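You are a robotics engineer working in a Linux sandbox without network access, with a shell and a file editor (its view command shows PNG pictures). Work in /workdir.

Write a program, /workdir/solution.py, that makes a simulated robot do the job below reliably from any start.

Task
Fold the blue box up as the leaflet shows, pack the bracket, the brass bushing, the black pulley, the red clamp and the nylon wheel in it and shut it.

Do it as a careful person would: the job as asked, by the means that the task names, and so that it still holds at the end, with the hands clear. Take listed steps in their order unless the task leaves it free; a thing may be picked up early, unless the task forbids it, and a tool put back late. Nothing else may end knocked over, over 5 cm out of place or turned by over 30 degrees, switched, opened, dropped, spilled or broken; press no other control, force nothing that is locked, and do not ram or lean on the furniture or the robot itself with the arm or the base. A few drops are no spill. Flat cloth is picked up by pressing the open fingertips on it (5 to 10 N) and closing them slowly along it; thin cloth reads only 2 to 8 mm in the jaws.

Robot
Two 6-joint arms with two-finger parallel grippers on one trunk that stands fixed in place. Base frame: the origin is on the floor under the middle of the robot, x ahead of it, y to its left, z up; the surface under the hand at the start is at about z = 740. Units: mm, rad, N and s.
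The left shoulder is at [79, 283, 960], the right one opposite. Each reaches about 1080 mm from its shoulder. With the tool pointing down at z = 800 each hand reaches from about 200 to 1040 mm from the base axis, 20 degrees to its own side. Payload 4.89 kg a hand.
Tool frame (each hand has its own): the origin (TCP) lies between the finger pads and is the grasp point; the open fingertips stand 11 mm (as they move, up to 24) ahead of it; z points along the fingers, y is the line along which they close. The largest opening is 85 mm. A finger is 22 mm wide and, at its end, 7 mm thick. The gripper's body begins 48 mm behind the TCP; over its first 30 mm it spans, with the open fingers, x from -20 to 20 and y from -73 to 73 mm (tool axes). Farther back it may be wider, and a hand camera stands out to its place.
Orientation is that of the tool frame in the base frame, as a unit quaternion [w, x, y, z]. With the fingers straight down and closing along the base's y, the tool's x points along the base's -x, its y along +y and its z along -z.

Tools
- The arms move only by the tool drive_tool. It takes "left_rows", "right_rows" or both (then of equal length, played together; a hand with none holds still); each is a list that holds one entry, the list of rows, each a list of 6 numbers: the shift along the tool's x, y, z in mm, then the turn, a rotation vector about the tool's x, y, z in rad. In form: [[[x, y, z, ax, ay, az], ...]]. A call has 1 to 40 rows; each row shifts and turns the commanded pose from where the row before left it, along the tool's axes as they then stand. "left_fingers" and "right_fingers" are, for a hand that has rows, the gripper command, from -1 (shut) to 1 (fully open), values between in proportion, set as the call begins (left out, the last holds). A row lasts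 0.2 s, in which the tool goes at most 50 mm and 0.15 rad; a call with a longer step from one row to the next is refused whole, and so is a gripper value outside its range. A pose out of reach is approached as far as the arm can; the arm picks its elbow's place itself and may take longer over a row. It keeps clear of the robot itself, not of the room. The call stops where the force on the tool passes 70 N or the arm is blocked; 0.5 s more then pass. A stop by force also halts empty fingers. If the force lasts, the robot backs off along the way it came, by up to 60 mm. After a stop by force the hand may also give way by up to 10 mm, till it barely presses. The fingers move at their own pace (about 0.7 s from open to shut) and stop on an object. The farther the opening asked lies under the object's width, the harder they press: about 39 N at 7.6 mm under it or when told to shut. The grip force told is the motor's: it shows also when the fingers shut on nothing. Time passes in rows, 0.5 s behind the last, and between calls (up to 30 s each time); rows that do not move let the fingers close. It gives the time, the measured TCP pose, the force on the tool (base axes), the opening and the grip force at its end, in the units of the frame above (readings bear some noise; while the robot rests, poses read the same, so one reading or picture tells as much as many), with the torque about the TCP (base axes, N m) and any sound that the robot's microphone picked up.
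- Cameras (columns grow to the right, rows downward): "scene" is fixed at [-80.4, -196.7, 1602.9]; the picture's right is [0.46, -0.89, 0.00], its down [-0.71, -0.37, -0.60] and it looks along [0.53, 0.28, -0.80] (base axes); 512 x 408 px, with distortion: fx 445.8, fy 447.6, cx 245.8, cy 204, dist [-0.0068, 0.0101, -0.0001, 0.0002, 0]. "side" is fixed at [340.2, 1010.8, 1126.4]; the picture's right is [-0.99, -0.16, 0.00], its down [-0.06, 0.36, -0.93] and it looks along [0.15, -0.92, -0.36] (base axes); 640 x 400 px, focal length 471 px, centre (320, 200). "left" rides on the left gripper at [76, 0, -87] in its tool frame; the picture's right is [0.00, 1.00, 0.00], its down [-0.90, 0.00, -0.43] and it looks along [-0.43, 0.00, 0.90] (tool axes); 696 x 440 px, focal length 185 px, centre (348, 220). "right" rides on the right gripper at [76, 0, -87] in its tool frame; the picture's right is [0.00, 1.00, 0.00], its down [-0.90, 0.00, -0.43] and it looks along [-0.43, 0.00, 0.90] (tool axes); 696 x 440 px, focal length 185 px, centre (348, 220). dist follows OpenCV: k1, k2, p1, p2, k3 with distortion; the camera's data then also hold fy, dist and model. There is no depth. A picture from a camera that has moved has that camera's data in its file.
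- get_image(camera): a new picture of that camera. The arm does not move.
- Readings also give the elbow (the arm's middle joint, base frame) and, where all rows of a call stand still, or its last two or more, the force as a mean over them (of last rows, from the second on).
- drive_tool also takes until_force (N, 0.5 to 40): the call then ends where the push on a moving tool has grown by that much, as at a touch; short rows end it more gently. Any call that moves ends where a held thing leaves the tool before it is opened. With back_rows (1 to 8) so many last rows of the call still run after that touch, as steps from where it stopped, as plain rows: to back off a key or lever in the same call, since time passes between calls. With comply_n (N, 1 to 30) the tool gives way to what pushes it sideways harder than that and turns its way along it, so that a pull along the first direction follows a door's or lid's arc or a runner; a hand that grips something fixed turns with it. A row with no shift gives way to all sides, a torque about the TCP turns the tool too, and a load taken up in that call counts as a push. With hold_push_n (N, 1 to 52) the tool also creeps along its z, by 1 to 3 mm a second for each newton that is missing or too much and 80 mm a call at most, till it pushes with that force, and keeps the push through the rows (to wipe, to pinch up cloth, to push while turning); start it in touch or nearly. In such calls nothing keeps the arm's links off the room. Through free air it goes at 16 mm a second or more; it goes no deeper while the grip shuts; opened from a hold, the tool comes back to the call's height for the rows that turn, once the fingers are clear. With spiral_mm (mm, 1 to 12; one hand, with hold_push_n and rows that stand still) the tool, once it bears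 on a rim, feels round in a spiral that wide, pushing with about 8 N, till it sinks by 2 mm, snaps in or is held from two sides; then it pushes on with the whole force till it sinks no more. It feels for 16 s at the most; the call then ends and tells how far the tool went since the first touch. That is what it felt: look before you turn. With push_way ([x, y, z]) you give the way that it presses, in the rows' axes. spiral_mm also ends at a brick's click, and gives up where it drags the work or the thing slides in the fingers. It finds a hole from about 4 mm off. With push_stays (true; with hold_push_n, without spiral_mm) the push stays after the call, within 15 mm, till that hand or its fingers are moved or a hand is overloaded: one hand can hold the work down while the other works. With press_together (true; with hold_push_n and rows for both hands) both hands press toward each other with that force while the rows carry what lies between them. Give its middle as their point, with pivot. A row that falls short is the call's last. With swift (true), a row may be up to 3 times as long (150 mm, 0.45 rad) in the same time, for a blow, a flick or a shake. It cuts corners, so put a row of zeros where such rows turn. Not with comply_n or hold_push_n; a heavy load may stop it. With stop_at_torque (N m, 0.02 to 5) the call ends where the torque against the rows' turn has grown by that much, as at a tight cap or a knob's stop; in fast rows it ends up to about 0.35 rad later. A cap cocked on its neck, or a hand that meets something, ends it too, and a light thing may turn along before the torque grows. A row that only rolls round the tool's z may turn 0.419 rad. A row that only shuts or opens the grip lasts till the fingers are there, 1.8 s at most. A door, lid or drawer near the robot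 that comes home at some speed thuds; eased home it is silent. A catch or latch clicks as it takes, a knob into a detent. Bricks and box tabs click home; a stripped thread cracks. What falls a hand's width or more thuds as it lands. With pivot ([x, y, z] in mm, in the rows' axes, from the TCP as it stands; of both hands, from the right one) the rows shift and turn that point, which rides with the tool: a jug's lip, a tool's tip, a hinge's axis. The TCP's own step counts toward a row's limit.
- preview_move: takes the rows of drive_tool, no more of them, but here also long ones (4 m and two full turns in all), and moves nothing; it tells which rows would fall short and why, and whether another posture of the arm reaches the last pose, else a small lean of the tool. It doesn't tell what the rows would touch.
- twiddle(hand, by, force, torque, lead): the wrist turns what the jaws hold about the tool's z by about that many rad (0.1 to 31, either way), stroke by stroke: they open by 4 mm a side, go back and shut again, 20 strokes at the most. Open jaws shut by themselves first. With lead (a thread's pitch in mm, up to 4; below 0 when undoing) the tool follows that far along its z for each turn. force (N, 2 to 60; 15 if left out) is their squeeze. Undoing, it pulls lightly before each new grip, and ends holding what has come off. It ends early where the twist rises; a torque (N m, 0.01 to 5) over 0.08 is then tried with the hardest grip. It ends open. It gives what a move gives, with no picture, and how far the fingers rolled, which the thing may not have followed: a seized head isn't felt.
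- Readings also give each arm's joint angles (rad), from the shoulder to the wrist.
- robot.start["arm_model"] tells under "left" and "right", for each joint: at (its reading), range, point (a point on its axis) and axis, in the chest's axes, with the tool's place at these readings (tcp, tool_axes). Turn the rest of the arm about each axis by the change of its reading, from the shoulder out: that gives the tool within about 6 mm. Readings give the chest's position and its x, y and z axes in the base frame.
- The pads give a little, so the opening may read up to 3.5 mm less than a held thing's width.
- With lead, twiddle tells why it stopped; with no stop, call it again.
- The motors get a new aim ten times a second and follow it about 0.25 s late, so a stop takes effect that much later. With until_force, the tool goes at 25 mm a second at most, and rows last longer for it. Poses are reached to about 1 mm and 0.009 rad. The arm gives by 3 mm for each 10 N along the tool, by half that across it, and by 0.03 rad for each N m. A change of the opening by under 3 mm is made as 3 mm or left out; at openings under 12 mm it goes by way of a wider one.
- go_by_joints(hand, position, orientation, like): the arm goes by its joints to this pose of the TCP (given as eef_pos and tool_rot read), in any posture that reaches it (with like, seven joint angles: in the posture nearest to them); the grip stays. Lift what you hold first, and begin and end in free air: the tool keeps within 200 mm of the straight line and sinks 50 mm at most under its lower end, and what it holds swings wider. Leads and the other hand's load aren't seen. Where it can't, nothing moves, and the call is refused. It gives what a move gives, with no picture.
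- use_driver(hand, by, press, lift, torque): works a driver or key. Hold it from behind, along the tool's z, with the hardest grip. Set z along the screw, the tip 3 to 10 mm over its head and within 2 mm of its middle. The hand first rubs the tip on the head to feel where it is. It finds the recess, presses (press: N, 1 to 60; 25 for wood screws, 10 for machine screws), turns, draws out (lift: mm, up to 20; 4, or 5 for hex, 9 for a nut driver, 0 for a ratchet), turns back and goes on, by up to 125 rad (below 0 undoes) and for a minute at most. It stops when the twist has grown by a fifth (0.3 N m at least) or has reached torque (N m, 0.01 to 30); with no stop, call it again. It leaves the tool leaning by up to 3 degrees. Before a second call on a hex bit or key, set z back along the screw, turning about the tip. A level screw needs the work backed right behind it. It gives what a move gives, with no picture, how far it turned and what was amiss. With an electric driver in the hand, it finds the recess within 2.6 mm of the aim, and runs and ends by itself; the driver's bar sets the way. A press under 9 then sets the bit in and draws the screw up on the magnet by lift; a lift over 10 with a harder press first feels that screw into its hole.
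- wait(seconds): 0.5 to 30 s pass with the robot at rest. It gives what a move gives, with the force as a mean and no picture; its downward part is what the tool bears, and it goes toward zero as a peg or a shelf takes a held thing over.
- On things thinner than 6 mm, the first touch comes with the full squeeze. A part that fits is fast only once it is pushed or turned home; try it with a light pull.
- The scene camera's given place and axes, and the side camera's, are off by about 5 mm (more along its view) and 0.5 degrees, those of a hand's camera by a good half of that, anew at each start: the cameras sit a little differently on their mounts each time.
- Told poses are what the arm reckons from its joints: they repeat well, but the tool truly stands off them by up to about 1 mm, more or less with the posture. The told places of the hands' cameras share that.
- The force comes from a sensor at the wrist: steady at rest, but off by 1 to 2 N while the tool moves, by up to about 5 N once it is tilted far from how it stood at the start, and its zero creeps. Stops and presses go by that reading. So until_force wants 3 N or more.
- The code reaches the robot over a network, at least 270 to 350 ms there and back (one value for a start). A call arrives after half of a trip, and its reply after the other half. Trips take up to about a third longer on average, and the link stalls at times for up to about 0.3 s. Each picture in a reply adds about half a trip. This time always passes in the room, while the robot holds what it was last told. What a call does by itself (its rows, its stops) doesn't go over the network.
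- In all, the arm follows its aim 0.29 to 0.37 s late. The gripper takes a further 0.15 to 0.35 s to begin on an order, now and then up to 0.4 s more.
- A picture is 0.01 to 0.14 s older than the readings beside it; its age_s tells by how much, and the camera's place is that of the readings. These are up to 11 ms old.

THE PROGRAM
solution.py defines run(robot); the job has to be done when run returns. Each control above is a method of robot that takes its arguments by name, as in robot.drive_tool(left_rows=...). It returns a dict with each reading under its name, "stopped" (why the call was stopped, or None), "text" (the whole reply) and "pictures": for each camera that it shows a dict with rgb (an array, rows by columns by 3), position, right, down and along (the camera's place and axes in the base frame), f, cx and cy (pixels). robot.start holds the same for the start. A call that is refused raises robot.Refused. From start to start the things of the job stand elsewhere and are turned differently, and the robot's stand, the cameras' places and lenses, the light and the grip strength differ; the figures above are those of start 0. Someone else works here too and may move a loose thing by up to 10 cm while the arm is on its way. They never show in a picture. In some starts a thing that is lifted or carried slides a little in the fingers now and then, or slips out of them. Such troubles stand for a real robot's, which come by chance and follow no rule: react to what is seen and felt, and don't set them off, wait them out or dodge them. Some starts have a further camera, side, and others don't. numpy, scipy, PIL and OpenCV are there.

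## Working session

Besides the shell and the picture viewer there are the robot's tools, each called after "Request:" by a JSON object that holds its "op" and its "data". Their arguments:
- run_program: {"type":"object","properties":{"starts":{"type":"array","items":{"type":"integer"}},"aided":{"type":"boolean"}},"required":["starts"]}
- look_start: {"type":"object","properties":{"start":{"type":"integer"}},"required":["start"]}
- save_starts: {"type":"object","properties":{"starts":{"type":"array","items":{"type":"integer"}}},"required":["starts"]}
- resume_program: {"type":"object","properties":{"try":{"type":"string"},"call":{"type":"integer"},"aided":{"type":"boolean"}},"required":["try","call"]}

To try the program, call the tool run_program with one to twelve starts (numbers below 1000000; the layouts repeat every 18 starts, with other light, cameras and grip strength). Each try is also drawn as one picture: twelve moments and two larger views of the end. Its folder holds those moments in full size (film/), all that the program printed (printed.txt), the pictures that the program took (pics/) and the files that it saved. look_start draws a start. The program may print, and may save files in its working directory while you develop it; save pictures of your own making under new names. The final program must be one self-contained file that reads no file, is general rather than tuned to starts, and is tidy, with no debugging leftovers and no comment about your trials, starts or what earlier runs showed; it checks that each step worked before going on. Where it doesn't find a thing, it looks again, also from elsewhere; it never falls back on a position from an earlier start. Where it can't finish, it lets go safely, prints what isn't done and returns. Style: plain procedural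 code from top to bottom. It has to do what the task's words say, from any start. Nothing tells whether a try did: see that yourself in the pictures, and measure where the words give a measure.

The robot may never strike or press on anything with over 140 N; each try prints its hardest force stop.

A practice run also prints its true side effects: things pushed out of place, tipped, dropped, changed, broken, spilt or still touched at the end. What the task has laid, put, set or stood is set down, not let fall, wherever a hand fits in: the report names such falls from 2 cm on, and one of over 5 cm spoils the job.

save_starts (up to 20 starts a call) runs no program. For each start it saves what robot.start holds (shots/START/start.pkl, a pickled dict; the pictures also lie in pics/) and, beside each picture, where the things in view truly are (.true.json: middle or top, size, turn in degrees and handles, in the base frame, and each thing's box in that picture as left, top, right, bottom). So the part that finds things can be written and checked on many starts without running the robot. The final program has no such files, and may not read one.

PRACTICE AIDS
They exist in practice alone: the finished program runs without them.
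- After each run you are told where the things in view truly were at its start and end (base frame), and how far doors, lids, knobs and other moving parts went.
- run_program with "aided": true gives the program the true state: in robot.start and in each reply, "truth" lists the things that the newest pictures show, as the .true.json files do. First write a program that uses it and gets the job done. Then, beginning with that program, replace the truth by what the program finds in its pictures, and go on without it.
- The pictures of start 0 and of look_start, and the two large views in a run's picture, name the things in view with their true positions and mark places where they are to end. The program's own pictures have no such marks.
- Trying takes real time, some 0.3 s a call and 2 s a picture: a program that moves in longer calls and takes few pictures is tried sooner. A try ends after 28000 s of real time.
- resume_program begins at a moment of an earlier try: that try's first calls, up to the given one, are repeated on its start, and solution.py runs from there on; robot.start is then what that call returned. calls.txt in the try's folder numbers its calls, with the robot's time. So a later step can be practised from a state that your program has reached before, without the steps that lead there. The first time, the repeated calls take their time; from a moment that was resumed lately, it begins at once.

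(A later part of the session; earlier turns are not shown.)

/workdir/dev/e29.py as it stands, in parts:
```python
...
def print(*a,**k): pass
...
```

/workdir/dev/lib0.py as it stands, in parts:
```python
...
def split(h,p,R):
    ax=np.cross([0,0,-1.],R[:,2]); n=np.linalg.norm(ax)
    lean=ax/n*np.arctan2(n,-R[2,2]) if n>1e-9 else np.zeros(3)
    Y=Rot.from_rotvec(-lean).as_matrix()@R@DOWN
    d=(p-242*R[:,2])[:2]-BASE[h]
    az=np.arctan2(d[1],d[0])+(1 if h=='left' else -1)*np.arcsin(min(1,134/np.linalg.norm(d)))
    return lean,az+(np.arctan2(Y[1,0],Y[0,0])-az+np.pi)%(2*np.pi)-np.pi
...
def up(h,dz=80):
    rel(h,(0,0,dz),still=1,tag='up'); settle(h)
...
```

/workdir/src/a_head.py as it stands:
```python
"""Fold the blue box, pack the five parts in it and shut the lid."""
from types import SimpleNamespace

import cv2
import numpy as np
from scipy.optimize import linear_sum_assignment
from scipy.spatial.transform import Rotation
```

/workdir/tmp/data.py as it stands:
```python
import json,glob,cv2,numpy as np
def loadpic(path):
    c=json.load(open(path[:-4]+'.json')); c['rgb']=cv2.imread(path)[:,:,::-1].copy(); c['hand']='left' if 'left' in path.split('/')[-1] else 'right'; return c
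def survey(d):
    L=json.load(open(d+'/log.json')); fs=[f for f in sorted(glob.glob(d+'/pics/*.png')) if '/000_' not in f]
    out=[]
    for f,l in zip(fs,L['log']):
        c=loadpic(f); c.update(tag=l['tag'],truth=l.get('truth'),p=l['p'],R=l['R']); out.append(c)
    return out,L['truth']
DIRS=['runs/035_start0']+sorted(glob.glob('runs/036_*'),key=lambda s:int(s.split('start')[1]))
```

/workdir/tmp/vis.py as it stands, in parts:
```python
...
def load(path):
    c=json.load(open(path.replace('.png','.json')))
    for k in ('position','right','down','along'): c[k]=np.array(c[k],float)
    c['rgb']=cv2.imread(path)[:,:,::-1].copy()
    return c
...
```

View /workdir/tmp/a.png

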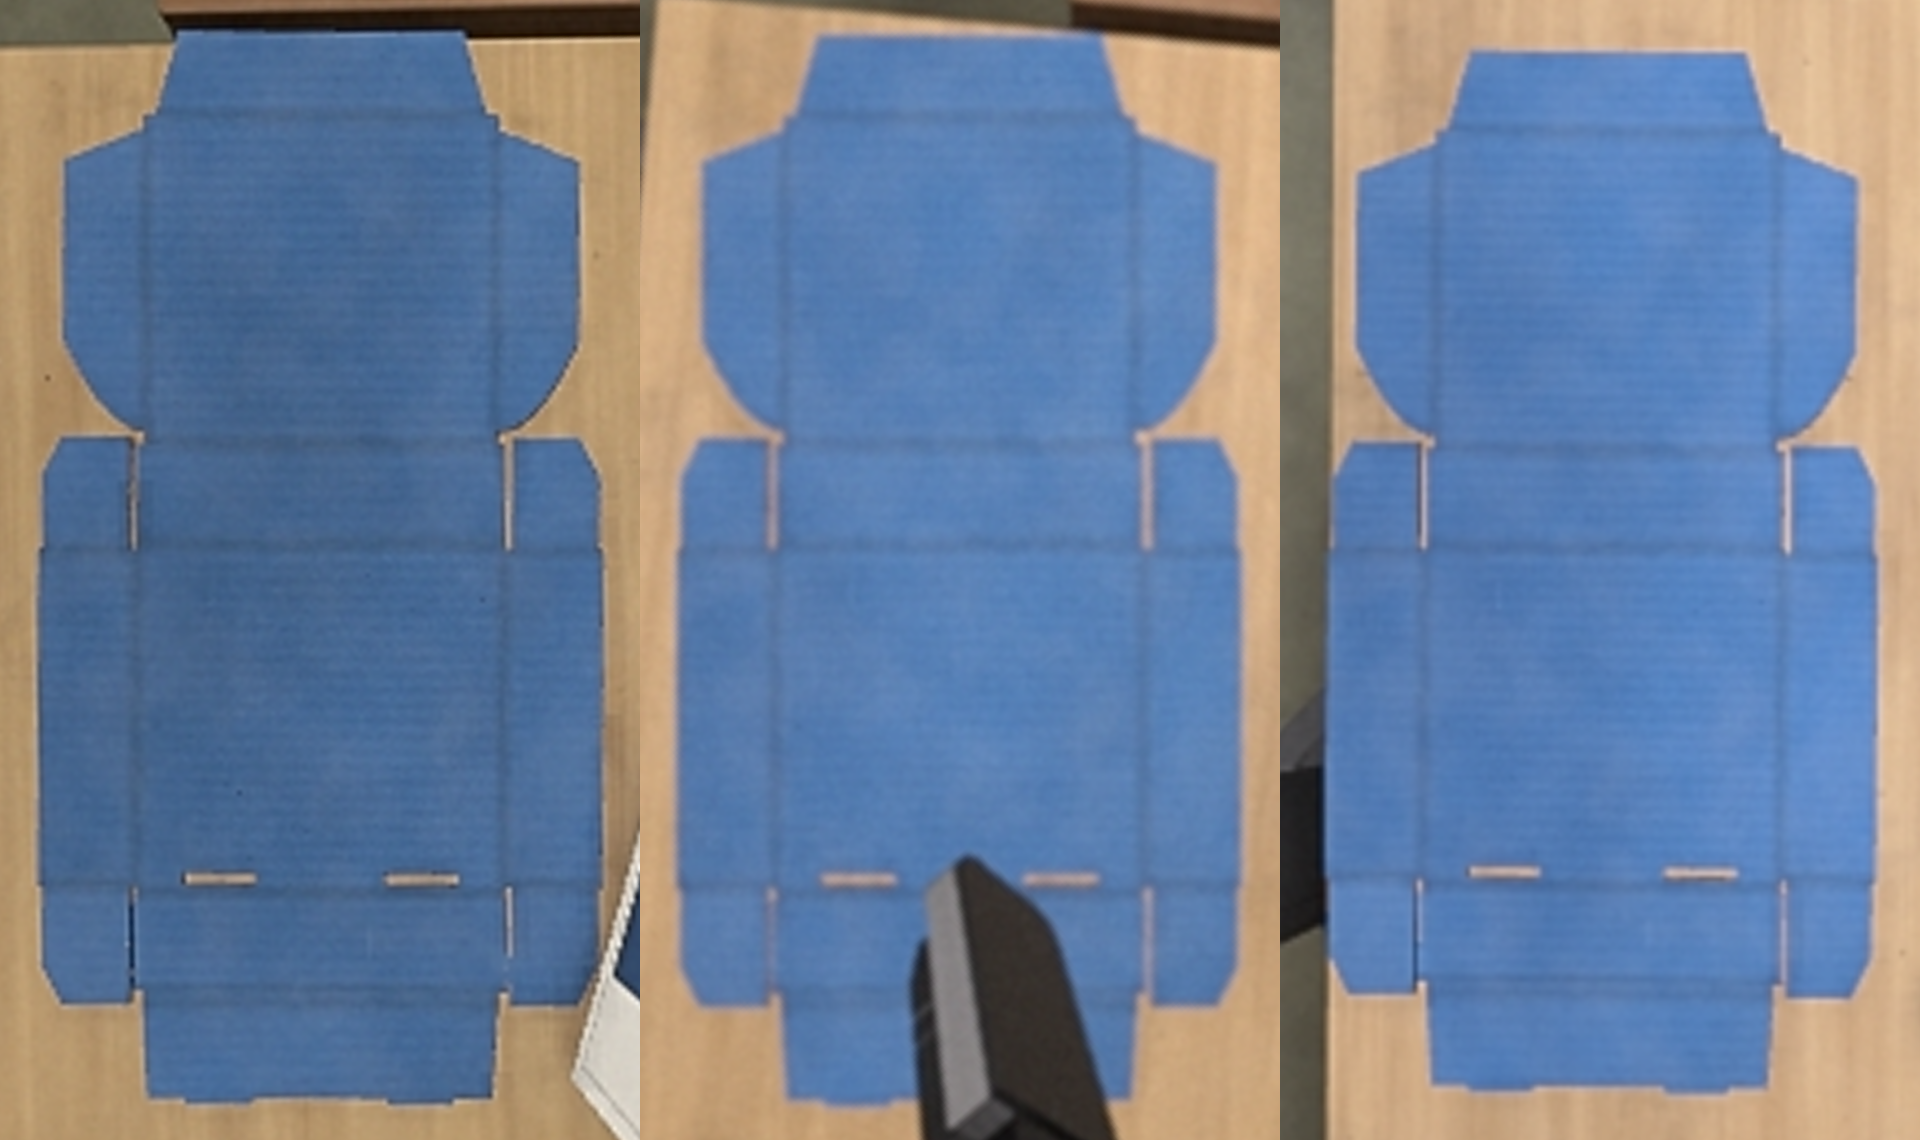

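```bash
cd /workdir; python - <<'E'
import json,glob,numpy as np
for n in range(18):
    T={}
    for f in glob.glob(f'shots/{n}/pics/*.true.json'):
        t=json.load(open(f)); t=t['things'] if isinstance(t,dict) else t
        for x in t: T[x['name']]=x
    b=T['blue box']; a=np.radians(b['yaw']); R=np.array([[np.cos(a),np.sin(a)],[-np.sin(a),np.cos(a)]])
    g=lambda k:(R@(np.array(T['blue box '+k]['centre'][:2])-b['centre'][:2])).round().astype(int).tolist() if 'blue box '+k in T else None
    print(n,b['size'],g('lid flap'),g('inner wall'),g('right side'),[T[k]['size'] if k in T else None for k in('bracket','brass bushing','black pulley','red clamp','nylon wheel')])
E
python - <<'E'
import sys; sys.path.insert(0,'/workdir/tmp'); import os; os.chdir('/workdir')
from data import *
for d in DIRS:
    V,T=survey(d); print(d,[(c['f'],c['rgb'].shape[:2]) for c in V[:4:3]],V[0].keys() if d==DIRS[0] else '')
E
```

```text
0 [183.0, 173.0, 3.0] [1, 319] None [116, 0] [[52.0, 36.0, 19.0], [32.0, 32.0, 20.0], [44.0, 44.0, 18.0], [42.0, 26.0, 18.0], [36.0, 36.0, 20.0]]
1 [183.0, 173.0, 3.0] None [0, -167] [116, 0] [[52.0, 36.0, 19.0], [32.0, 32.0, 20.0], [44.0, 44.0, 18.0], [42.0, 26.0, 18.0], [36.0, 36.0, 20.0]]
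2 [183.0, 173.0, 3.0] None None [117, 1] [[52.0, 36.0, 19.0], [32.0, 32.0, 20.0], [44.0, 44.0, 18.0], [42.0, 26.0, 18.0], [36.0, 36.0, 20.0]]
3 [183.0, 173.0, 3.0] None None [116, 0] [[52.0, 36.0, 19.0], [32.0, 32.0, 20.0], [44.0, 44.0, 18.0], [42.0, 26.0, 18.0], [36.0, 36.0, 20.0]]
4 [183.0, 173.0, 3.0] [0, 319] None [116, 1] [[52.0, 36.0, 19.0], [32.0, 32.0, 20.0], [44.0, 44.0, 18.0], [42.0, 26.0, 18.0], [36.0, 36.0, 20.0]]
5 [183.0, 173.0, 3.0] None None [117, 0] [[52.0, 36.0, 19.0], [32.0, 32.0, 20.0], [44.0, 44.0, 18.0], [42.0, 26.0, 18.0], [36.0, 36.0, 20.0]]
6 [183.0, 173.0, 3.0] None None [115, 0] [[52.0, 36.0, 19.0], [32.0, 32.0, 20.0], [44.0, 44.0, 18.0], [42.0, 26.0, 18.0], [36.0, 36.0, 20.0]]
7 [183.0, 173.0, 3.0] [1, 319] None [116, 0] [[52.0, 36.0, 19.0], [32.0, 32.0, 20.0], [44.0, 44.0, 18.0], [42.0, 26.0, 18.0], [36.0, 36.0, 20.0]]
8 [183.0, 173.0, 3.0] None [0, -166] [115, 0] [[52.0, 36.0, 19.0], [32.0, 32.0, 20.0], [44.0, 44.0, 18.0], [42.0, 26.0, 18.0], [36.0, 36.0, 20.0]]
9 [183.0, 173.0, 3.0] None None [116, 1] [[52.0, 36.0, 19.0], [32.0, 32.0, 20.0], [44.0, 44.0, 18.0], [42.0, 26.0, 18.0], [36.0, 36.0, 20.0]]
10 [183.0, 173.0, 3.0] None [0, -167] [116, 0] [[52.0, 36.0, 19.0], [32.0, 32.0, 20.0], [44.0, 44.0, 18.0], [42.0, 26.0, 18.0], [36.0, 36.0, 20.0]]
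11 [183.0, 173.0, 3.0] None None [115, 0] [[52.0, 36.0, 19.0], [32.0, 32.0, 20.0], [44.0, 44.0, 18.0], [42.0, 26.0, 18.0], [36.0, 36.0, 20.0]]
12 [183.0, 173.0, 3.0] [-2, 318] None [116, 1] [[52.0, 36.0, 19.0], [32.0, 32.0, 20.0], [44.0, 44.0, 18.0], [42.0, 26.0, 18.0], [36.0, 36.0, 20.0]]
13 [183.0, 173.0, 3.0] None None [116, 0] [[52.0, 36.0, 19.0], [32.0, 32.0, 20.0], [44.0, 44.0, 18.0], [42.0, 26.0, 18.0], [36.0, 36.0, 20.0]]
14 [183.0, 173.0, 3.0] None None [116, -1] [[52.0, 36.0, 19.0], [32.0, 32.0, 20.0], [44.0, 44.0, 18.0], [42.0, 26.0, 18.0], [36.0, 36.0, 20.0]]
15 [183.0, 173.0, 3.0] None [-1, -167] [116, -1] [[52.0, 36.0, 19.0], [32.0, 32.0, 20.0], [44.0, 44.0, 18.0], [42.0, 26.0, 18.0], [36.0, 36.0, 20.0]]
16 [183.0, 173.0, 3.0] [0, 318] None [116, 0] [[52.0, 36.0, 19.0], [32.0, 32.0, 20.0], [44.0, 44.0, 18.0], [42.0, 26.0, 18.0], [36.0, 36.0, 20.0]]
17 [183.0, 173.0, 3.0] None [2, -166] [116, 1] [[52.0, 36.0, 19.0], [32.0, 32.0, 20.0], [44.0, 44.0, 18.0], [42.0, 26.0, 18.0], [36.0, 36.0, 20.0]]
runs/035_start0 [(185.3, (440, 696)), (185.3, (440, 696))] dict_keys(['position', 'right', 'down', 'along', 'f', 'cx', 'cy', 'age_s', 'rgb', 'hand', 'tag', 'truth', 'p', 'R'])
runs/036_start2 [(185.3, (440, 696)), (185.3, (440, 696))] 
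runs/036_start3 [(185.3, (440, 696)), (185.3, (440, 696))] 
runs/036_start4 [(185.3, (440, 696)), (185.3, (440, 696))] 
runs/036_start6 [(185.3, (440, 696)), (185.3, (440, 696))] 
runs/036_start7 [(185.3, (440, 696)), (185.3, (440, 696))] 
runs/036_start9 [(185.3, (440, 696)), (185.3, (440, 696))] 
runs/036_start11 [(185.3, (440, 696)), (185.3, (440, 696))] 
runs/036_start12 [(185.3, (440, 696)), (185.3, (440, 696))] 
runs/036_start14 [(185.3, (440, 696)), (185.3, (440, 696))] 
runs/036_start16 [(185.3, (440, 696)), (185.3, (440, 696))] 
```

```bash
cd /workdir; cat > src/b_model.py <<'E'
# ---------------------------------------------------------------- geometry
# Box frame: origin under the middle of the base, y towards the lid, z up. Lengths in mm, angles in degrees.
CARD = 2.8
UP = np.array([0.0, 0.0, 1.0])


def turn(axis, degrees):
    return Rotation.from_rotvec(np.radians(degrees) * np.array(axis, float)).as_matrix()


def rx(degrees):
    return turn((1, 0, 0), degrees)


def ry(degrees):
    return turn((0, 1, 0), degrees)


def rz(degrees):
    return turn((0, 0, 1), degrees)


def cos(degrees):
    return np.cos(np.radians(degrees))


def sin(degrees):
    return np.sin(np.radians(degrees))


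def wrap(degrees, period=360):
    return (degrees + period / 2) % period - period / 2


def blank_panels():
    """Each panel of the flat blank: parent, a point of its crease, the way it extends, its outline."""
    middle = {
        'base': (None, 0, 1, [(91.5, -86.5), (91.5, 86.5)]),
        'front wall': ('base', -86.5, -1, [(91.5, -135.5), (91.5, -86.5)]),
        'wall top': ('front wall', -135.5, -1, [(88.5, -142.5), (88.5, -135.5)]),
        'inner wall': ('wall top', -142.5, -1, [(33, -190), (34, -192), (66, -192), (67, -190), (86, -190),
                                               (88.5, -142.5)]),
        'back wall': ('base', 86.5, 1, [(91.5, 86.5), (91.5, 136)]),
        'lid': ('back wall', 136, 1, [(88, 136), (88, 299)]),
        'flap': ('lid', 299, 1, [(82, 299), (71, 342)]),
    }
    paired = {
        'side': ('base', (91.5, 0), (1, 0), [(91.5, -83.5), (140.5, -83.5), (140.5, 83.5), (91.5, 83.5)]),
        'front ear': ('side', (0, -83.5), (0, -1), [(95, -143.5), (129, -143.5), (139, -124), (139, -83.5),
                                                    (95, -83.5)]),
        'back ear': ('side', (0, 83.5), (0, 1), [(95, 83.5), (139, 83.5), (139, 121), (129, 139), (95, 139)]),
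        'wing': ('lid', (87.5, 0), (1, 0), [(87.5, 141), (101, 147), (112, 157), (122, 171), (129, 187),
                                            (129, 278), (87.5, 294)]),
    }
    panels = {}
    for name, (parent, y, way, half) in middle.items():
        panels[name] = (parent, (0, y), (0, way), np.array(half + [(-x, y) for x, y in half[::-1]], float))
    for side, sign in (('left ', -1), ('right ', 1)):
        for name, (parent, crease, way, outline) in paired.items():
            flip = np.array([sign, 1.0])
            panels[side + name] = (side + parent if parent == 'side' else parent, crease * flip, way * flip,
                                   (outline * flip)[::sign])
    return panels


PANELS = blank_panels()


def box_to_base(pose, points):
    """Points of the box frame in the robot's base frame, for a box at pose (x, y, z, yaw)."""
    return np.asarray(points, float) @ rz(pose[3]).T + pose[:3]


def base_to_box(pose, points):
    return (np.asarray(points, float) - pose[:3]) @ rz(pose[3])


def panel_faces(folds, eye):
    """The face of each panel that is turned to the eye, in the box frame, with the given creases folded."""
    placed, faces = {None: (np.eye(3), np.zeros(3))}, {}
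    for name, (parent, crease, way, outline) in PANELS.items():
        axes, origin = placed[parent]
        hinge = np.array([*crease, CARD / 2])
        bend = turn(np.cross([*way, 0], UP), folds.get(name, 0))
        axes, origin = placed[name] = axes @ bend, origin + axes @ (hinge - bend @ hinge)
        inside = (eye - origin) @ axes[:, 2] > CARD / 2
        face = np.c_[outline, np.full(len(outline), CARD * inside)] @ axes.T + origin
        faces[name] = face if inside else face[::-1]
    return faces


E
cat > src/c_see.py <<'E'
# ---------------------------------------------------------------- pictures
def make_view(hand, picture):
    """A hand camera's picture with the colour masks that the searches use."""
    rgb = picture['rgb'].astype(np.float32)
    red, green, blue = cv2.split(cv2.GaussianBlur(rgb, (0, 0), 0.8) + 6)
    return SimpleNamespace(
        hand=hand, rgb=rgb, position=np.array(picture['position']), focal=picture['f'],
        axes=np.array([picture['right'], picture['down'], picture['along']]).T,
        centre=np.array([picture['cx'], picture['cy']]) - 0.5,
        blue=(blue > 1.45 * red) & (blue > 1.15 * green),
        wood=(red > 1.25 * blue) & (red > 1.06 * green) & (red < 1.6 * green) & (red > 45),
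        blueness=rgb[..., 2] - 0.55 * rgb[..., 0])


def camera(view, trim=None):
    """Place, axes and focal length of a view's camera, corrected for how it sits on its mount."""
    trim = job.trim[view.hand] if trim is None else trim
    return view.position + view.axes @ trim[:3], view.axes @ turn(trim[3:6], 1), view.focal * (1 + trim[6] / 100)


def project(view, points, trim=None):
    position, axes, focal = camera(view, trim)
    local = (points - position) @ axes
    return view.centre + focal * local[..., :2] / np.maximum(local[..., 2:], 1)


def unproject(view, pixels, height):
    position, axes, focal = camera(view)
    flat = (np.asarray(pixels, float) - view.centre) / focal
    rays = np.concatenate([flat, np.ones_like(flat[..., :1])], -1) @ axes.T
    return position + rays * (height - position[2]) / np.minimum(rays[..., 2:], -0.05)


def sample(image, pixels):
    pixels = np.clip(pixels, -9, 9999).astype(np.float32)
    return cv2.remap(image.astype(np.float32), pixels[..., 0], pixels[..., 1], cv2.INTER_LINEAR)


def draw(shape, outlines):
    mask = np.zeros(shape, np.uint8)
    for outline in outlines:
        cv2.fillPoly(mask, [np.round(np.clip(outline, -5000, 5000) * 16).astype(np.int32)], 1, shift=4)
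    return mask


def box_outlines(view, pose, folds):
    faces = panel_faces(folds, base_to_box(pose, camera(view)[0]))
    return faces, draw(view.blue.shape, [project(view, box_to_base(pose, face)) for face in faces.values()])


def box_edges(view, pose, folds, reach):
    """Points on the box's rim, each with its outward way in the picture and the pixel where blue really ends."""
    faces, mask = box_outlines(view, pose, folds)
    points, ahead = [], []
    for name, face in faces.items():
        if name not in job.loose and PANELS[name][0] not in job.loose:
            for start, end in zip(face, np.roll(face, -1, 0)):
                length = np.linalg.norm(end - start)
                for along in np.arange(4, length - 3, 6):
                    points.append(start + (end - start) * along / length)
                    ahead.append(start + (end - start) * (along + 1) / length)
    points = np.array(points)
    pixels = project(view, box_to_base(pose, points))
    tangent = project(view, box_to_base(pose, ahead)) - pixels
    normal = tangent[:, ::-1] * [-1, 1] / (np.linalg.norm(tangent, axis=1, keepdims=True) + 1e-9)
    steps = np.arange(-reach - 5, reach + 5.1, 0.5)
    lines = pixels[:, None] + normal[:, None] * steps[:, None]
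    covered, wood, blue, level = (sample(image, lines) for image in (mask, view.wood, view.blue, view.blueness))
    rim = (covered[:, (steps >= 2) & (steps <= 6)].max(1) < 0.5) & (covered[:, steps == -3][:, 0] > 0.5)
    inner, outer = level[:, 4:-16], level[:, 16:-4]
    excess = [level[:, 10 + k:level.shape[1] - 10 + k] - (inner + outer) / 2 for k in (0, 1)]
    crossing = (excess[0] > 0) & (excess[1] <= 0) & (blue[:, 4:-16] > 0.5) & (wood[:, 20:] > 0.5) & (inner > outer + 12)
    offset = steps[10:-10] + 0.5 * excess[0] / np.maximum(excess[0] - excess[1], 1e-6)
    offset = np.where(crossing, offset, 99)
    offset = offset[np.arange(len(offset)), np.abs(offset).argmin(1)]
    found = rim & (offset < 99)
    return points[found], normal[found], (pixels + normal * offset[:, None])[found]


def fit_box(views, pose, folds, calibrate=False):
    """Refine the box's pose on its rim, and on request the cameras' mounts and the table's height with it.

    Returns the pose and how many rim points agree with it."""
    hands = sorted({view.hand for view in views}) if calibrate else []
    spread = np.array([40, 40, 10 if calibrate else 1e-3, 10, 0.4] + [3, 3, 4, 0.4, 0.4, 0.4, 1.5] * len(hands))
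    prior = np.concatenate([pose, [0]] + [job.trim[hand] for hand in hands])
    values = prior.copy()

    def misses(values, edges):
        trims = {hand: values[5 + 7 * k:12 + 7 * k] for k, hand in enumerate(hands)}
        return np.concatenate([
            ((project(view, box_to_base(values[:4], points), trims.get(view.hand)) - seen) * normal).sum(1) + values[4]
            for view, (points, normal, seen) in zip(views, edges)])

    for reach in (14, 9, 5, 3, 3):
        edges = [box_edges(view, values[:4], folds, reach) for view in views]
        for _ in range(3):
            miss = misses(values, edges)
            slope = np.stack([(misses(values + step, edges) - miss) / 0.01 for step in 0.01 * np.eye(len(values))], 1)
            weight = 1 / (1 + (miss / (reach / 5)) ** 2)
            values -= np.linalg.solve(slope.T @ (slope * weight[:, None]) + np.diag(spread ** -2),
                                      slope.T @ (weight * miss) + (values - prior) / spread ** 2)
        job.trim.update({hand: values[5 + 7 * k:12 + 7 * k].copy() for k, hand in enumerate(hands)})
    job.dbg = (values, edges, misses(values, edges))
    return values[:4], int((np.abs(misses(values, edges)) < 1).sum())


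E
cat > tmp/t2.py <<'E'
import sys; sys.path.insert(0,'tmp')
from data import *
exec(''.join(open(f).read() for f in ('src/a_head.py','src/b_model.py','src/c_see.py')))
np.set_printoptions(precision=1,suppress=True,linewidth=200)
allr=[]
for d in DIRS:
    job=SimpleNamespace(trim={h:np.zeros(7) for h in('left','right')},loose=set())
    V,T=survey(d); b=T['blue box']
    views=[make_view(c['hand'],c) for c in V]
    pose=np.array([*b['centre'][:2],740,b['yaw']])
    p,n=fit_box(views[:6],pose,{},True)
    p,n=fit_box(views,p,{},True)
    v,e,m=job.dbg
    print(d[9:],p-pose,n,'bias %.2f'%v[4],v[5:12],v[12:],'mad %.2f'%np.median(abs(m)),[len(x[0]) for x in e])
    k=0
    for vw,x in zip(views,e):
        if len(x[0]):
            P=box_to_base(p,x[0]); Q=base_to_box(p,unproject(vw,x[2]+x[1]*-v[4],p[2]+2.8)); allr.append(np.c_[x[0][:,:2],Q[:,:2]-x[0][:,:2]])
A=np.vstack(allr); A[:,2]*=np.sign(A[:,0]); A[:,0]=abs(A[:,0]); np.save('tmp/res.npy',A)
for name in ('inner wall','right front ear','right side','right back ear','right wing','flap'):
    o=PANELS[name][3]
    for s,t in zip(o,np.roll(o,-1,0)):
        if s[0]+t[0]<0: continue
        u=(t-s)/np.linalg.norm(t-s); nn=np.array([u[1],-u[0]]); q=A[:,:2]-s; al=q@u; L=np.linalg.norm(t-s); k=(abs(q@nn)<0.05)&(al>0)&(al<L)
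        if k.sum()>10: print(name,s,t,k.sum(),[round(float(np.median(A[kk,2:]@nn)),2) for kk in (k&(al<=L/2),k&(al>L/2)) if kk.any()])
E
python tmp/t2.py
```

```text
start0 [ 0.3  0.9  0.6 -0.2] 1756 bias -0.13 [ 0.2 -0.1  0.5  0.  -0.1  0.   0.2] [ 0.8  2.8 -1.6  0.1 -0.3 -0.  -0.1] mad 0.19 [213, 229, 224, 160, 225, 93, 65, 86, 47, 93, 77, 70, 67, 61, 25, 44]
start2 [0.4 1.  0.7 0.1] 1461 bias -0.13 [-3.2  1.7  2.5  0.1  0.1 -0.   1.3] [ 0.8  2.1  3.3  0.3  0.   0.2 -0. ] mad 0.18 [199, 228, 203, 155, 227, 119, 78, 61, 99, 47, 73]
start3 [ 0.1  0.7 -0.8  0. ] 1523 bias -0.32 [-3.3  0.4 -1.6 -0.1  0.2 -0.  -1.2] [-1.7 -2.3 -1.  -0.   0.1 -0.2  0.3] mad 0.21 [224, 225, 216, 219, 230, 151, 59, 14, 107, 74, 36]
start4 [-0.1  0.4  0.3 -0.1] 1507 bias -0.14 [-2.   1.4  0.5  0.1  0.3  0.1  0.2] [ 1.6  2.6  2.6  0.   0.3 -0.1 -0.5] mad 0.20 [234, 224, 220, 225, 219, 172, 51, 61, 53, 69]
start6 [-0.2  1.2 -0.7 -0.2] 1378 bias -0.19 [ 0.1 -0.5  0.5 -0.2  0.4 -0.1  0.3] [-2.4  1.3  2.9 -0.1  0.1  0.3  0. ] mad 0.21 [166, 208, 199, 174, 238, 88, 70, 95, 57, 54, 60]
start7 [-1.  -0.3  2.   0. ] 1354 bias -0.05 [ 0.4  1.6 -3.7  0.   0.  -0.6 -2.1] [-4.3 -1.2 -5.1  0.4  0.5  0.3 -0.4] mad 0.23 [192, 195, 182, 141, 193, 105, 61, 61, 106, 68, 99]
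start9 [ 1.7  0.  -1.4  0.5] 1545 bias -0.53 [-1.5 -3.2  0.6 -0.1  0.3 -0.1  0.3] [-2.1  1.5  3.1  0.2  0.4  0.   0.7] mad 0.23 [238, 224, 218, 182, 227, 152, 78, 71, 60, 36, 107]
start11 [ 0.1 -0.2  0.2  0.4] 1593 bias -0.12 [ 2.1  4.3 -2.2  0.2 -0.1 -0.1 -1.2] [-0.6  0.6 -7.   0.2 -0.   0.  -0. ] mad 0.21 [232, 232, 189, 232, 233, 176, 83, 29, 40, 64, 113]
start12 [-1.4 -0.   1.6  0.4] 1629 bias -0.03 [ 0.3  0.9 -3.7 -0.3 -0.  -0.  -1.8] [ 1.6  0.9 -4.9 -0.2 -0.2 -0.5 -0.1] mad 0.22 [219, 226, 235, 200, 236, 133, 172, 40, 77, 61, 66]
start14 [-1.   1.8  0.7 -0.3] 1396 bias -0.06 [-2.6  0.3  2.5 -0.   0.  -0.2  1.2] [ 0.6  2.4 -2.3 -0.1 -0.2 -0.3 -0.1] mad 0.16 [206, 224, 225, 142, 173, 122, 68, 69, 90, 46, 56]
start16 [-0.3 -1.1  0.1  0.2] 1137 bias -0.28 [ 0.2  1.3  2.2 -0.2 -0.2 -0.1  1.3] [-1.7 -0.8  0.3 -0.   0.1  0.1  0. ] mad 0.28 [155, 179, 153, 110, 180, 91, 29, 40, 47, 121, 65]
inner wall [  34. -192.] [  66. -192.] 1010 [0.7, 0.69]
inner wall [  67. -190.] [  86. -190.] 392 [-0.23, -0.24]
inner wall [  86. -190.] [  88.5 -142.5] 1350 [0.07, 0.28]
inner wall [ -33. -190.] [  33. -190.] 1006 [-0.28]
right front ear [  95.  -143.5] [ 129.  -143.5] 925 [-0.18, -0.23]
right front ear [ 129.  -143.5] [ 139. -124.] 500 [-0.42, -0.43]
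right front ear [ 139. -124.] [139.  -83.5] 974 [-0.13, -0.12]
right side [140.5 -83.5] [140.5  83.5] 3972 [0.29, 0.32]
right back ear [139.   83.5] [139. 121.] 817 [0.02, 0.0]
right back ear [139. 121.] [129. 139.] 407 [-0.06, 0.24]
right back ear [129. 139.] [ 95. 139.] 431 [1.23, 1.24]
right wing [101. 147.] [112. 157.] 175 [-0.5, -0.77]
right wing [112. 157.] [122. 171.] 268 [-1.19, -1.45]
right wing [122. 171.] [129. 187.] 258 [-1.48, -1.2]
right wing [129. 187.] [129. 278.] 1508 [-0.55, -0.52]
right wing [129. 278.] [ 87.5 294. ] 716 [-0.67, -0.29]
flap [ 82. 299.] [ 71. 342.] 673 [0.76, 0.12]
flap [ 71. 342.] [-71. 342.] 1104 [-0.55]
```

```bash
cd /workdir; ls; ls src dev tmp runs; cat src/a_head.py src/b_model.py src/c_see.py
```

```text
dev
pics
runs
shots
solution.py
src
start0
tmp
dev:
e1.py
e10.py
e11.py
e12.py
e13.py
e14.py
e15.py
e16.py
e17.py
e18.py
e19.py
e2.py
e20.py
e21.py
e22.py
e23.py
e24.py
e25.py
e26.py
e27.py
e28.py
e29.py
e3.py
e4.py
e5.py
e6.py
e7.py
e8.py
e9.py
lib0.py

runs:
002_start0
003_start1
004_start1
005_start1
006_start1
007_start1
008_start1
009_start1
010_start7
011_start7
012_start1
013_start1
014_start1
015_start1
016_start1
017_start1
018_start1
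019_start1
020_start1
021_start1
022_start1
023_start1
024_start1
025_start1
026_start1
027_start1
028_start1
029_start1
030_start1
031_start1
032_start1
033_start1
034_start1
035_start0
035_start4
036_start11
036_start12
036_start14
036_start16
036_start2
036_start3
036_start4
036_start6
036_start7
036_start9

src:
a_head.py
b_model.py
c_see.py

tmp:
a.png
b.png
data.py
kin.py
map0.png
map1.png
maps.py
o1.py
o10.png
o6.png
ov0.png
ov1.png
ov2.png
overview.py
res.npy
sheet.py
t1.py
t2.py
vis.py
"""Fold the blue box, pack the five parts in it and shut the lid."""
from types import SimpleNamespace

import cv2
import numpy as np
from scipy.optimize import linear_sum_assignment
from scipy.spatial.transform import Rotation

# ---------------------------------------------------------------- geometry
# Box frame: origin under the middle of the base, y towards the lid, z up. Lengths in mm, angles in degrees.
CARD = 2.8
UP = np.array([0.0, 0.0, 1.0])


def turn(axis, degrees):
    return Rotation.from_rotvec(np.radians(degrees) * np.array(axis, float)).as_matrix()


def rx(degrees):
    return turn((1, 0, 0), degrees)


def ry(degrees):
    return turn((0, 1, 0), degrees)


def rz(degrees):
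    return turn((0, 0, 1), degrees)


def cos(degrees):
    return np.cos(np.radians(degrees))


def sin(degrees):
    return np.sin(np.radians(degrees))


def wrap(degrees, period=360):
    return (degrees + period / 2) % period - period / 2


def blank_panels():
    """Each panel of the flat blank: parent, a point of its crease, the way it extends, its outline."""
    middle = {
        'base': (None, 0, 1, [(91.5, -86.5), (91.5, 86.5)]),
        'front wall': ('base', -86.5, -1, [(91.5, -135.5), (91.5, -86.5)]),
        'wall top': ('front wall', -135.5, -1, [(88.5, -142.5), (88.5, -135.5)]),
        'inner wall': ('wall top', -142.5, -1, [(33, -190), (34, -192), (66, -192), (67, -190), (86, -190),
                                               (88.5, -142.5)]),
        'back wall': ('base', 86.5, 1, [(91.5, 86.5), (91.5, 136)]),
        'lid': ('back wall', 136, 1, [(88, 136), (88, 299)]),
        'flap': ('lid', 299, 1, [(82, 299), (71, 342)]),
    }
    paired = {
        'side': ('base', (91.5, 0), (1, 0), [(91.5, -83.5), (140.5, -83.5), (140.5, 83.5), (91.5, 83.5)]),
        'front ear': ('side', (0, -83.5), (0, -1), [(95, -143.5), (129, -143.5), (139, -124), (139, -83.5),
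                                                    (95, -83.5)]),
        'back ear': ('side', (0, 83.5), (0, 1), [(95, 83.5), (139, 83.5), (139, 121), (129, 139), (95, 139)]),
        'wing': ('lid', (87.5, 0), (1, 0), [(87.5, 141), (101, 147), (112, 157), (122, 171), (129, 187),
                                            (129, 278), (87.5, 294)]),
    }
    panels = {}
    for name, (parent, y, way, half) in middle.items():
        panels[name] = (parent, (0, y), (0, way), np.array(half + [(-x, y) for x, y in half[::-1]], float))
    for side, sign in (('left ', -1), ('right ', 1)):
        for name, (parent, crease, way, outline) in paired.items():
            flip = np.array([sign, 1.0])
            panels[side + name] = (side + parent if parent == 'side' else parent, crease * flip, way * flip,
                                   (outline * flip)[::sign])
    return panels


PANELS = blank_panels()


def box_to_base(pose, points):
    """Points of the box frame in the robot's base frame, for a box at pose (x, y, z, yaw)."""
    return np.asarray(points, float) @ rz(pose[3]).T + pose[:3]


def base_to_box(pose, points):
    return (np.asarray(points, float) - pose[:3]) @ rz(pose[3])


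def panel_faces(folds, eye):
    """The face of each panel that is turned to the eye, in the box frame, with the given creases folded."""
    placed, faces = {None: (np.eye(3), np.zeros(3))}, {}
    for name, (parent, crease, way, outline) in PANELS.items():
        axes, origin = placed[parent]
        hinge = np.array([*crease, CARD / 2])
        bend = turn(np.cross([*way, 0], UP), folds.get(name, 0))
        axes, origin = placed[name] = axes @ bend, origin + axes @ (hinge - bend @ hinge)
        inside = (eye - origin) @ axes[:, 2] > CARD / 2
        face = np.c_[outline, np.full(len(outline), CARD * inside)] @ axes.T + origin
        faces[name] = face if inside else face[::-1]
    return faces


# ---------------------------------------------------------------- pictures
def make_view(hand, picture):
    """A hand camera's picture with the colour masks that the searches use."""
    rgb = picture['rgb'].astype(np.float32)
    red, green, blue = cv2.split(cv2.GaussianBlur(rgb, (0, 0), 0.8) + 6)
    return SimpleNamespace(
        hand=hand, rgb=rgb, position=np.array(picture['position']), focal=picture['f'],
        axes=np.array([picture['right'], picture['down'], picture['along']]).T,
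        centre=np.array([picture['cx'], picture['cy']]) - 0.5,
        blue=(blue > 1.45 * red) & (blue > 1.15 * green),
        wood=(red > 1.25 * blue) & (red > 1.06 * green) & (red < 1.6 * green) & (red > 45),
        blueness=rgb[..., 2] - 0.55 * rgb[..., 0])


def camera(view, trim=None):
    """Place, axes and focal length of a view's camera, corrected for how it sits on its mount."""
    trim = job.trim[view.hand] if trim is None else trim
    return view.position + view.axes @ trim[:3], view.axes @ turn(trim[3:6], 1), view.focal * (1 + trim[6] / 100)


def project(view, points, trim=None):
    position, axes, focal = camera(view, trim)
    local = (points - position) @ axes
    return view.centre + focal * local[..., :2] / np.maximum(local[..., 2:], 1)


def unproject(view, pixels, height):
    position, axes, focal = camera(view)
    flat = (np.asarray(pixels, float) - view.centre) / focal
    rays = np.concatenate([flat, np.ones_like(flat[..., :1])], -1) @ axes.T
    return position + rays * (height - position[2]) / np.minimum(rays[..., 2:], -0.05)


def sample(image, pixels):
    pixels = np.clip(pixels, -9, 9999).astype(np.float32)
    return cv2.remap(image.astype(np.float32), pixels[..., 0], pixels[..., 1], cv2.INTER_LINEAR)


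def draw(shape, outlines):
    mask = np.zeros(shape, np.uint8)
    for outline in outlines:
        cv2.fillPoly(mask, [np.round(np.clip(outline, -5000, 5000) * 16).astype(np.int32)], 1, shift=4)
    return mask


def box_outlines(view, pose, folds):
    faces = panel_faces(folds, base_to_box(pose, camera(view)[0]))
    return faces, draw(view.blue.shape, [project(view, box_to_base(pose, face)) for face in faces.values()])


def box_edges(view, pose, folds, reach):
    """Points on the box's rim, each with its outward way in the picture and the pixel where blue really ends."""
    faces, mask = box_outlines(view, pose, folds)
    points, ahead = [], []
    for name, face in faces.items():
        if name not in job.loose and PANELS[name][0] not in job.loose:
            for start, end in zip(face, np.roll(face, -1, 0)):
                length = np.linalg.norm(end - start)
                for along in np.arange(4, length - 3, 6):
                    points.append(start + (end - start) * along / length)
                    ahead.append(start + (end - start) * (along + 1) / length)
    points = np.array(points)
    pixels = project(view, box_to_base(pose, points))
    tangent = project(view, box_to_base(pose, ahead)) - pixels
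    normal = tangent[:, ::-1] * [-1, 1] / (np.linalg.norm(tangent, axis=1, keepdims=True) + 1e-9)
    steps = np.arange(-reach - 5, reach + 5.1, 0.5)
    lines = pixels[:, None] + normal[:, None] * steps[:, None]
    covered, wood, blue, level = (sample(image, lines) for image in (mask, view.wood, view.blue, view.blueness))
    rim = (covered[:, (steps >= 2) & (steps <= 6)].max(1) < 0.5) & (covered[:, steps == -3][:, 0] > 0.5)
    inner, outer = level[:, 4:-16], level[:, 16:-4]
    excess = [level[:, 10 + k:level.shape[1] - 10 + k] - (inner + outer) / 2 for k in (0, 1)]
    crossing = (excess[0] > 0) & (excess[1] <= 0) & (blue[:, 4:-16] > 0.5) & (wood[:, 20:] > 0.5) & (inner > outer + 12)
    offset = steps[10:-10] + 0.5 * excess[0] / np.maximum(excess[0] - excess[1], 1e-6)
    offset = np.where(crossing, offset, 99)
    offset = offset[np.arange(len(offset)), np.abs(offset).argmin(1)]
    found = rim & (offset < 99)
    return points[found], normal[found], (pixels + normal * offset[:, None])[found]


def fit_box(views, pose, folds, calibrate=False):
    """Refine the box's pose on its rim, and on request the cameras' mounts and the table's height with it.

    Returns the pose and how many rim points agree with it."""
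    hands = sorted({view.hand for view in views}) if calibrate else []
    spread = np.array([40, 40, 10 if calibrate else 1e-3, 10, 0.4] + [3, 3, 4, 0.4, 0.4, 0.4, 1.5] * len(hands))
    prior = np.concatenate([pose, [0]] + [job.trim[hand] for hand in hands])
    values = prior.copy()

    def misses(values, edges):
        trims = {hand: values[5 + 7 * k:12 + 7 * k] for k, hand in enumerate(hands)}
        return np.concatenate([
            ((project(view, box_to_base(values[:4], points), trims.get(view.hand)) - seen) * normal).sum(1) + values[4]
            for view, (points, normal, seen) in zip(views, edges)])

    for reach in (14, 9, 5, 3, 3):
        edges = [box_edges(view, values[:4], folds, reach) for view in views]
        for _ in range(3):
            miss = misses(values, edges)
            slope = np.stack([(misses(values + step, edges) - miss) / 0.01 for step in 0.01 * np.eye(len(values))], 1)
            weight = 1 / (1 + (miss / (reach / 5)) ** 2)
            values -= np.linalg.solve(slope.T @ (slope * weight[:, None]) + np.diag(spread ** -2),
                                      slope.T @ (weight * miss) + (values - prior) / spread ** 2)
        job.trim.update({hand: values[5 + 7 * k:12 + 7 * k].copy() for k, hand in enumerate(hands)})
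    job.dbg = (values, edges, misses(values, edges))
    return values[:4], int((np.abs(misses(values, edges)) < 1).sum())
```

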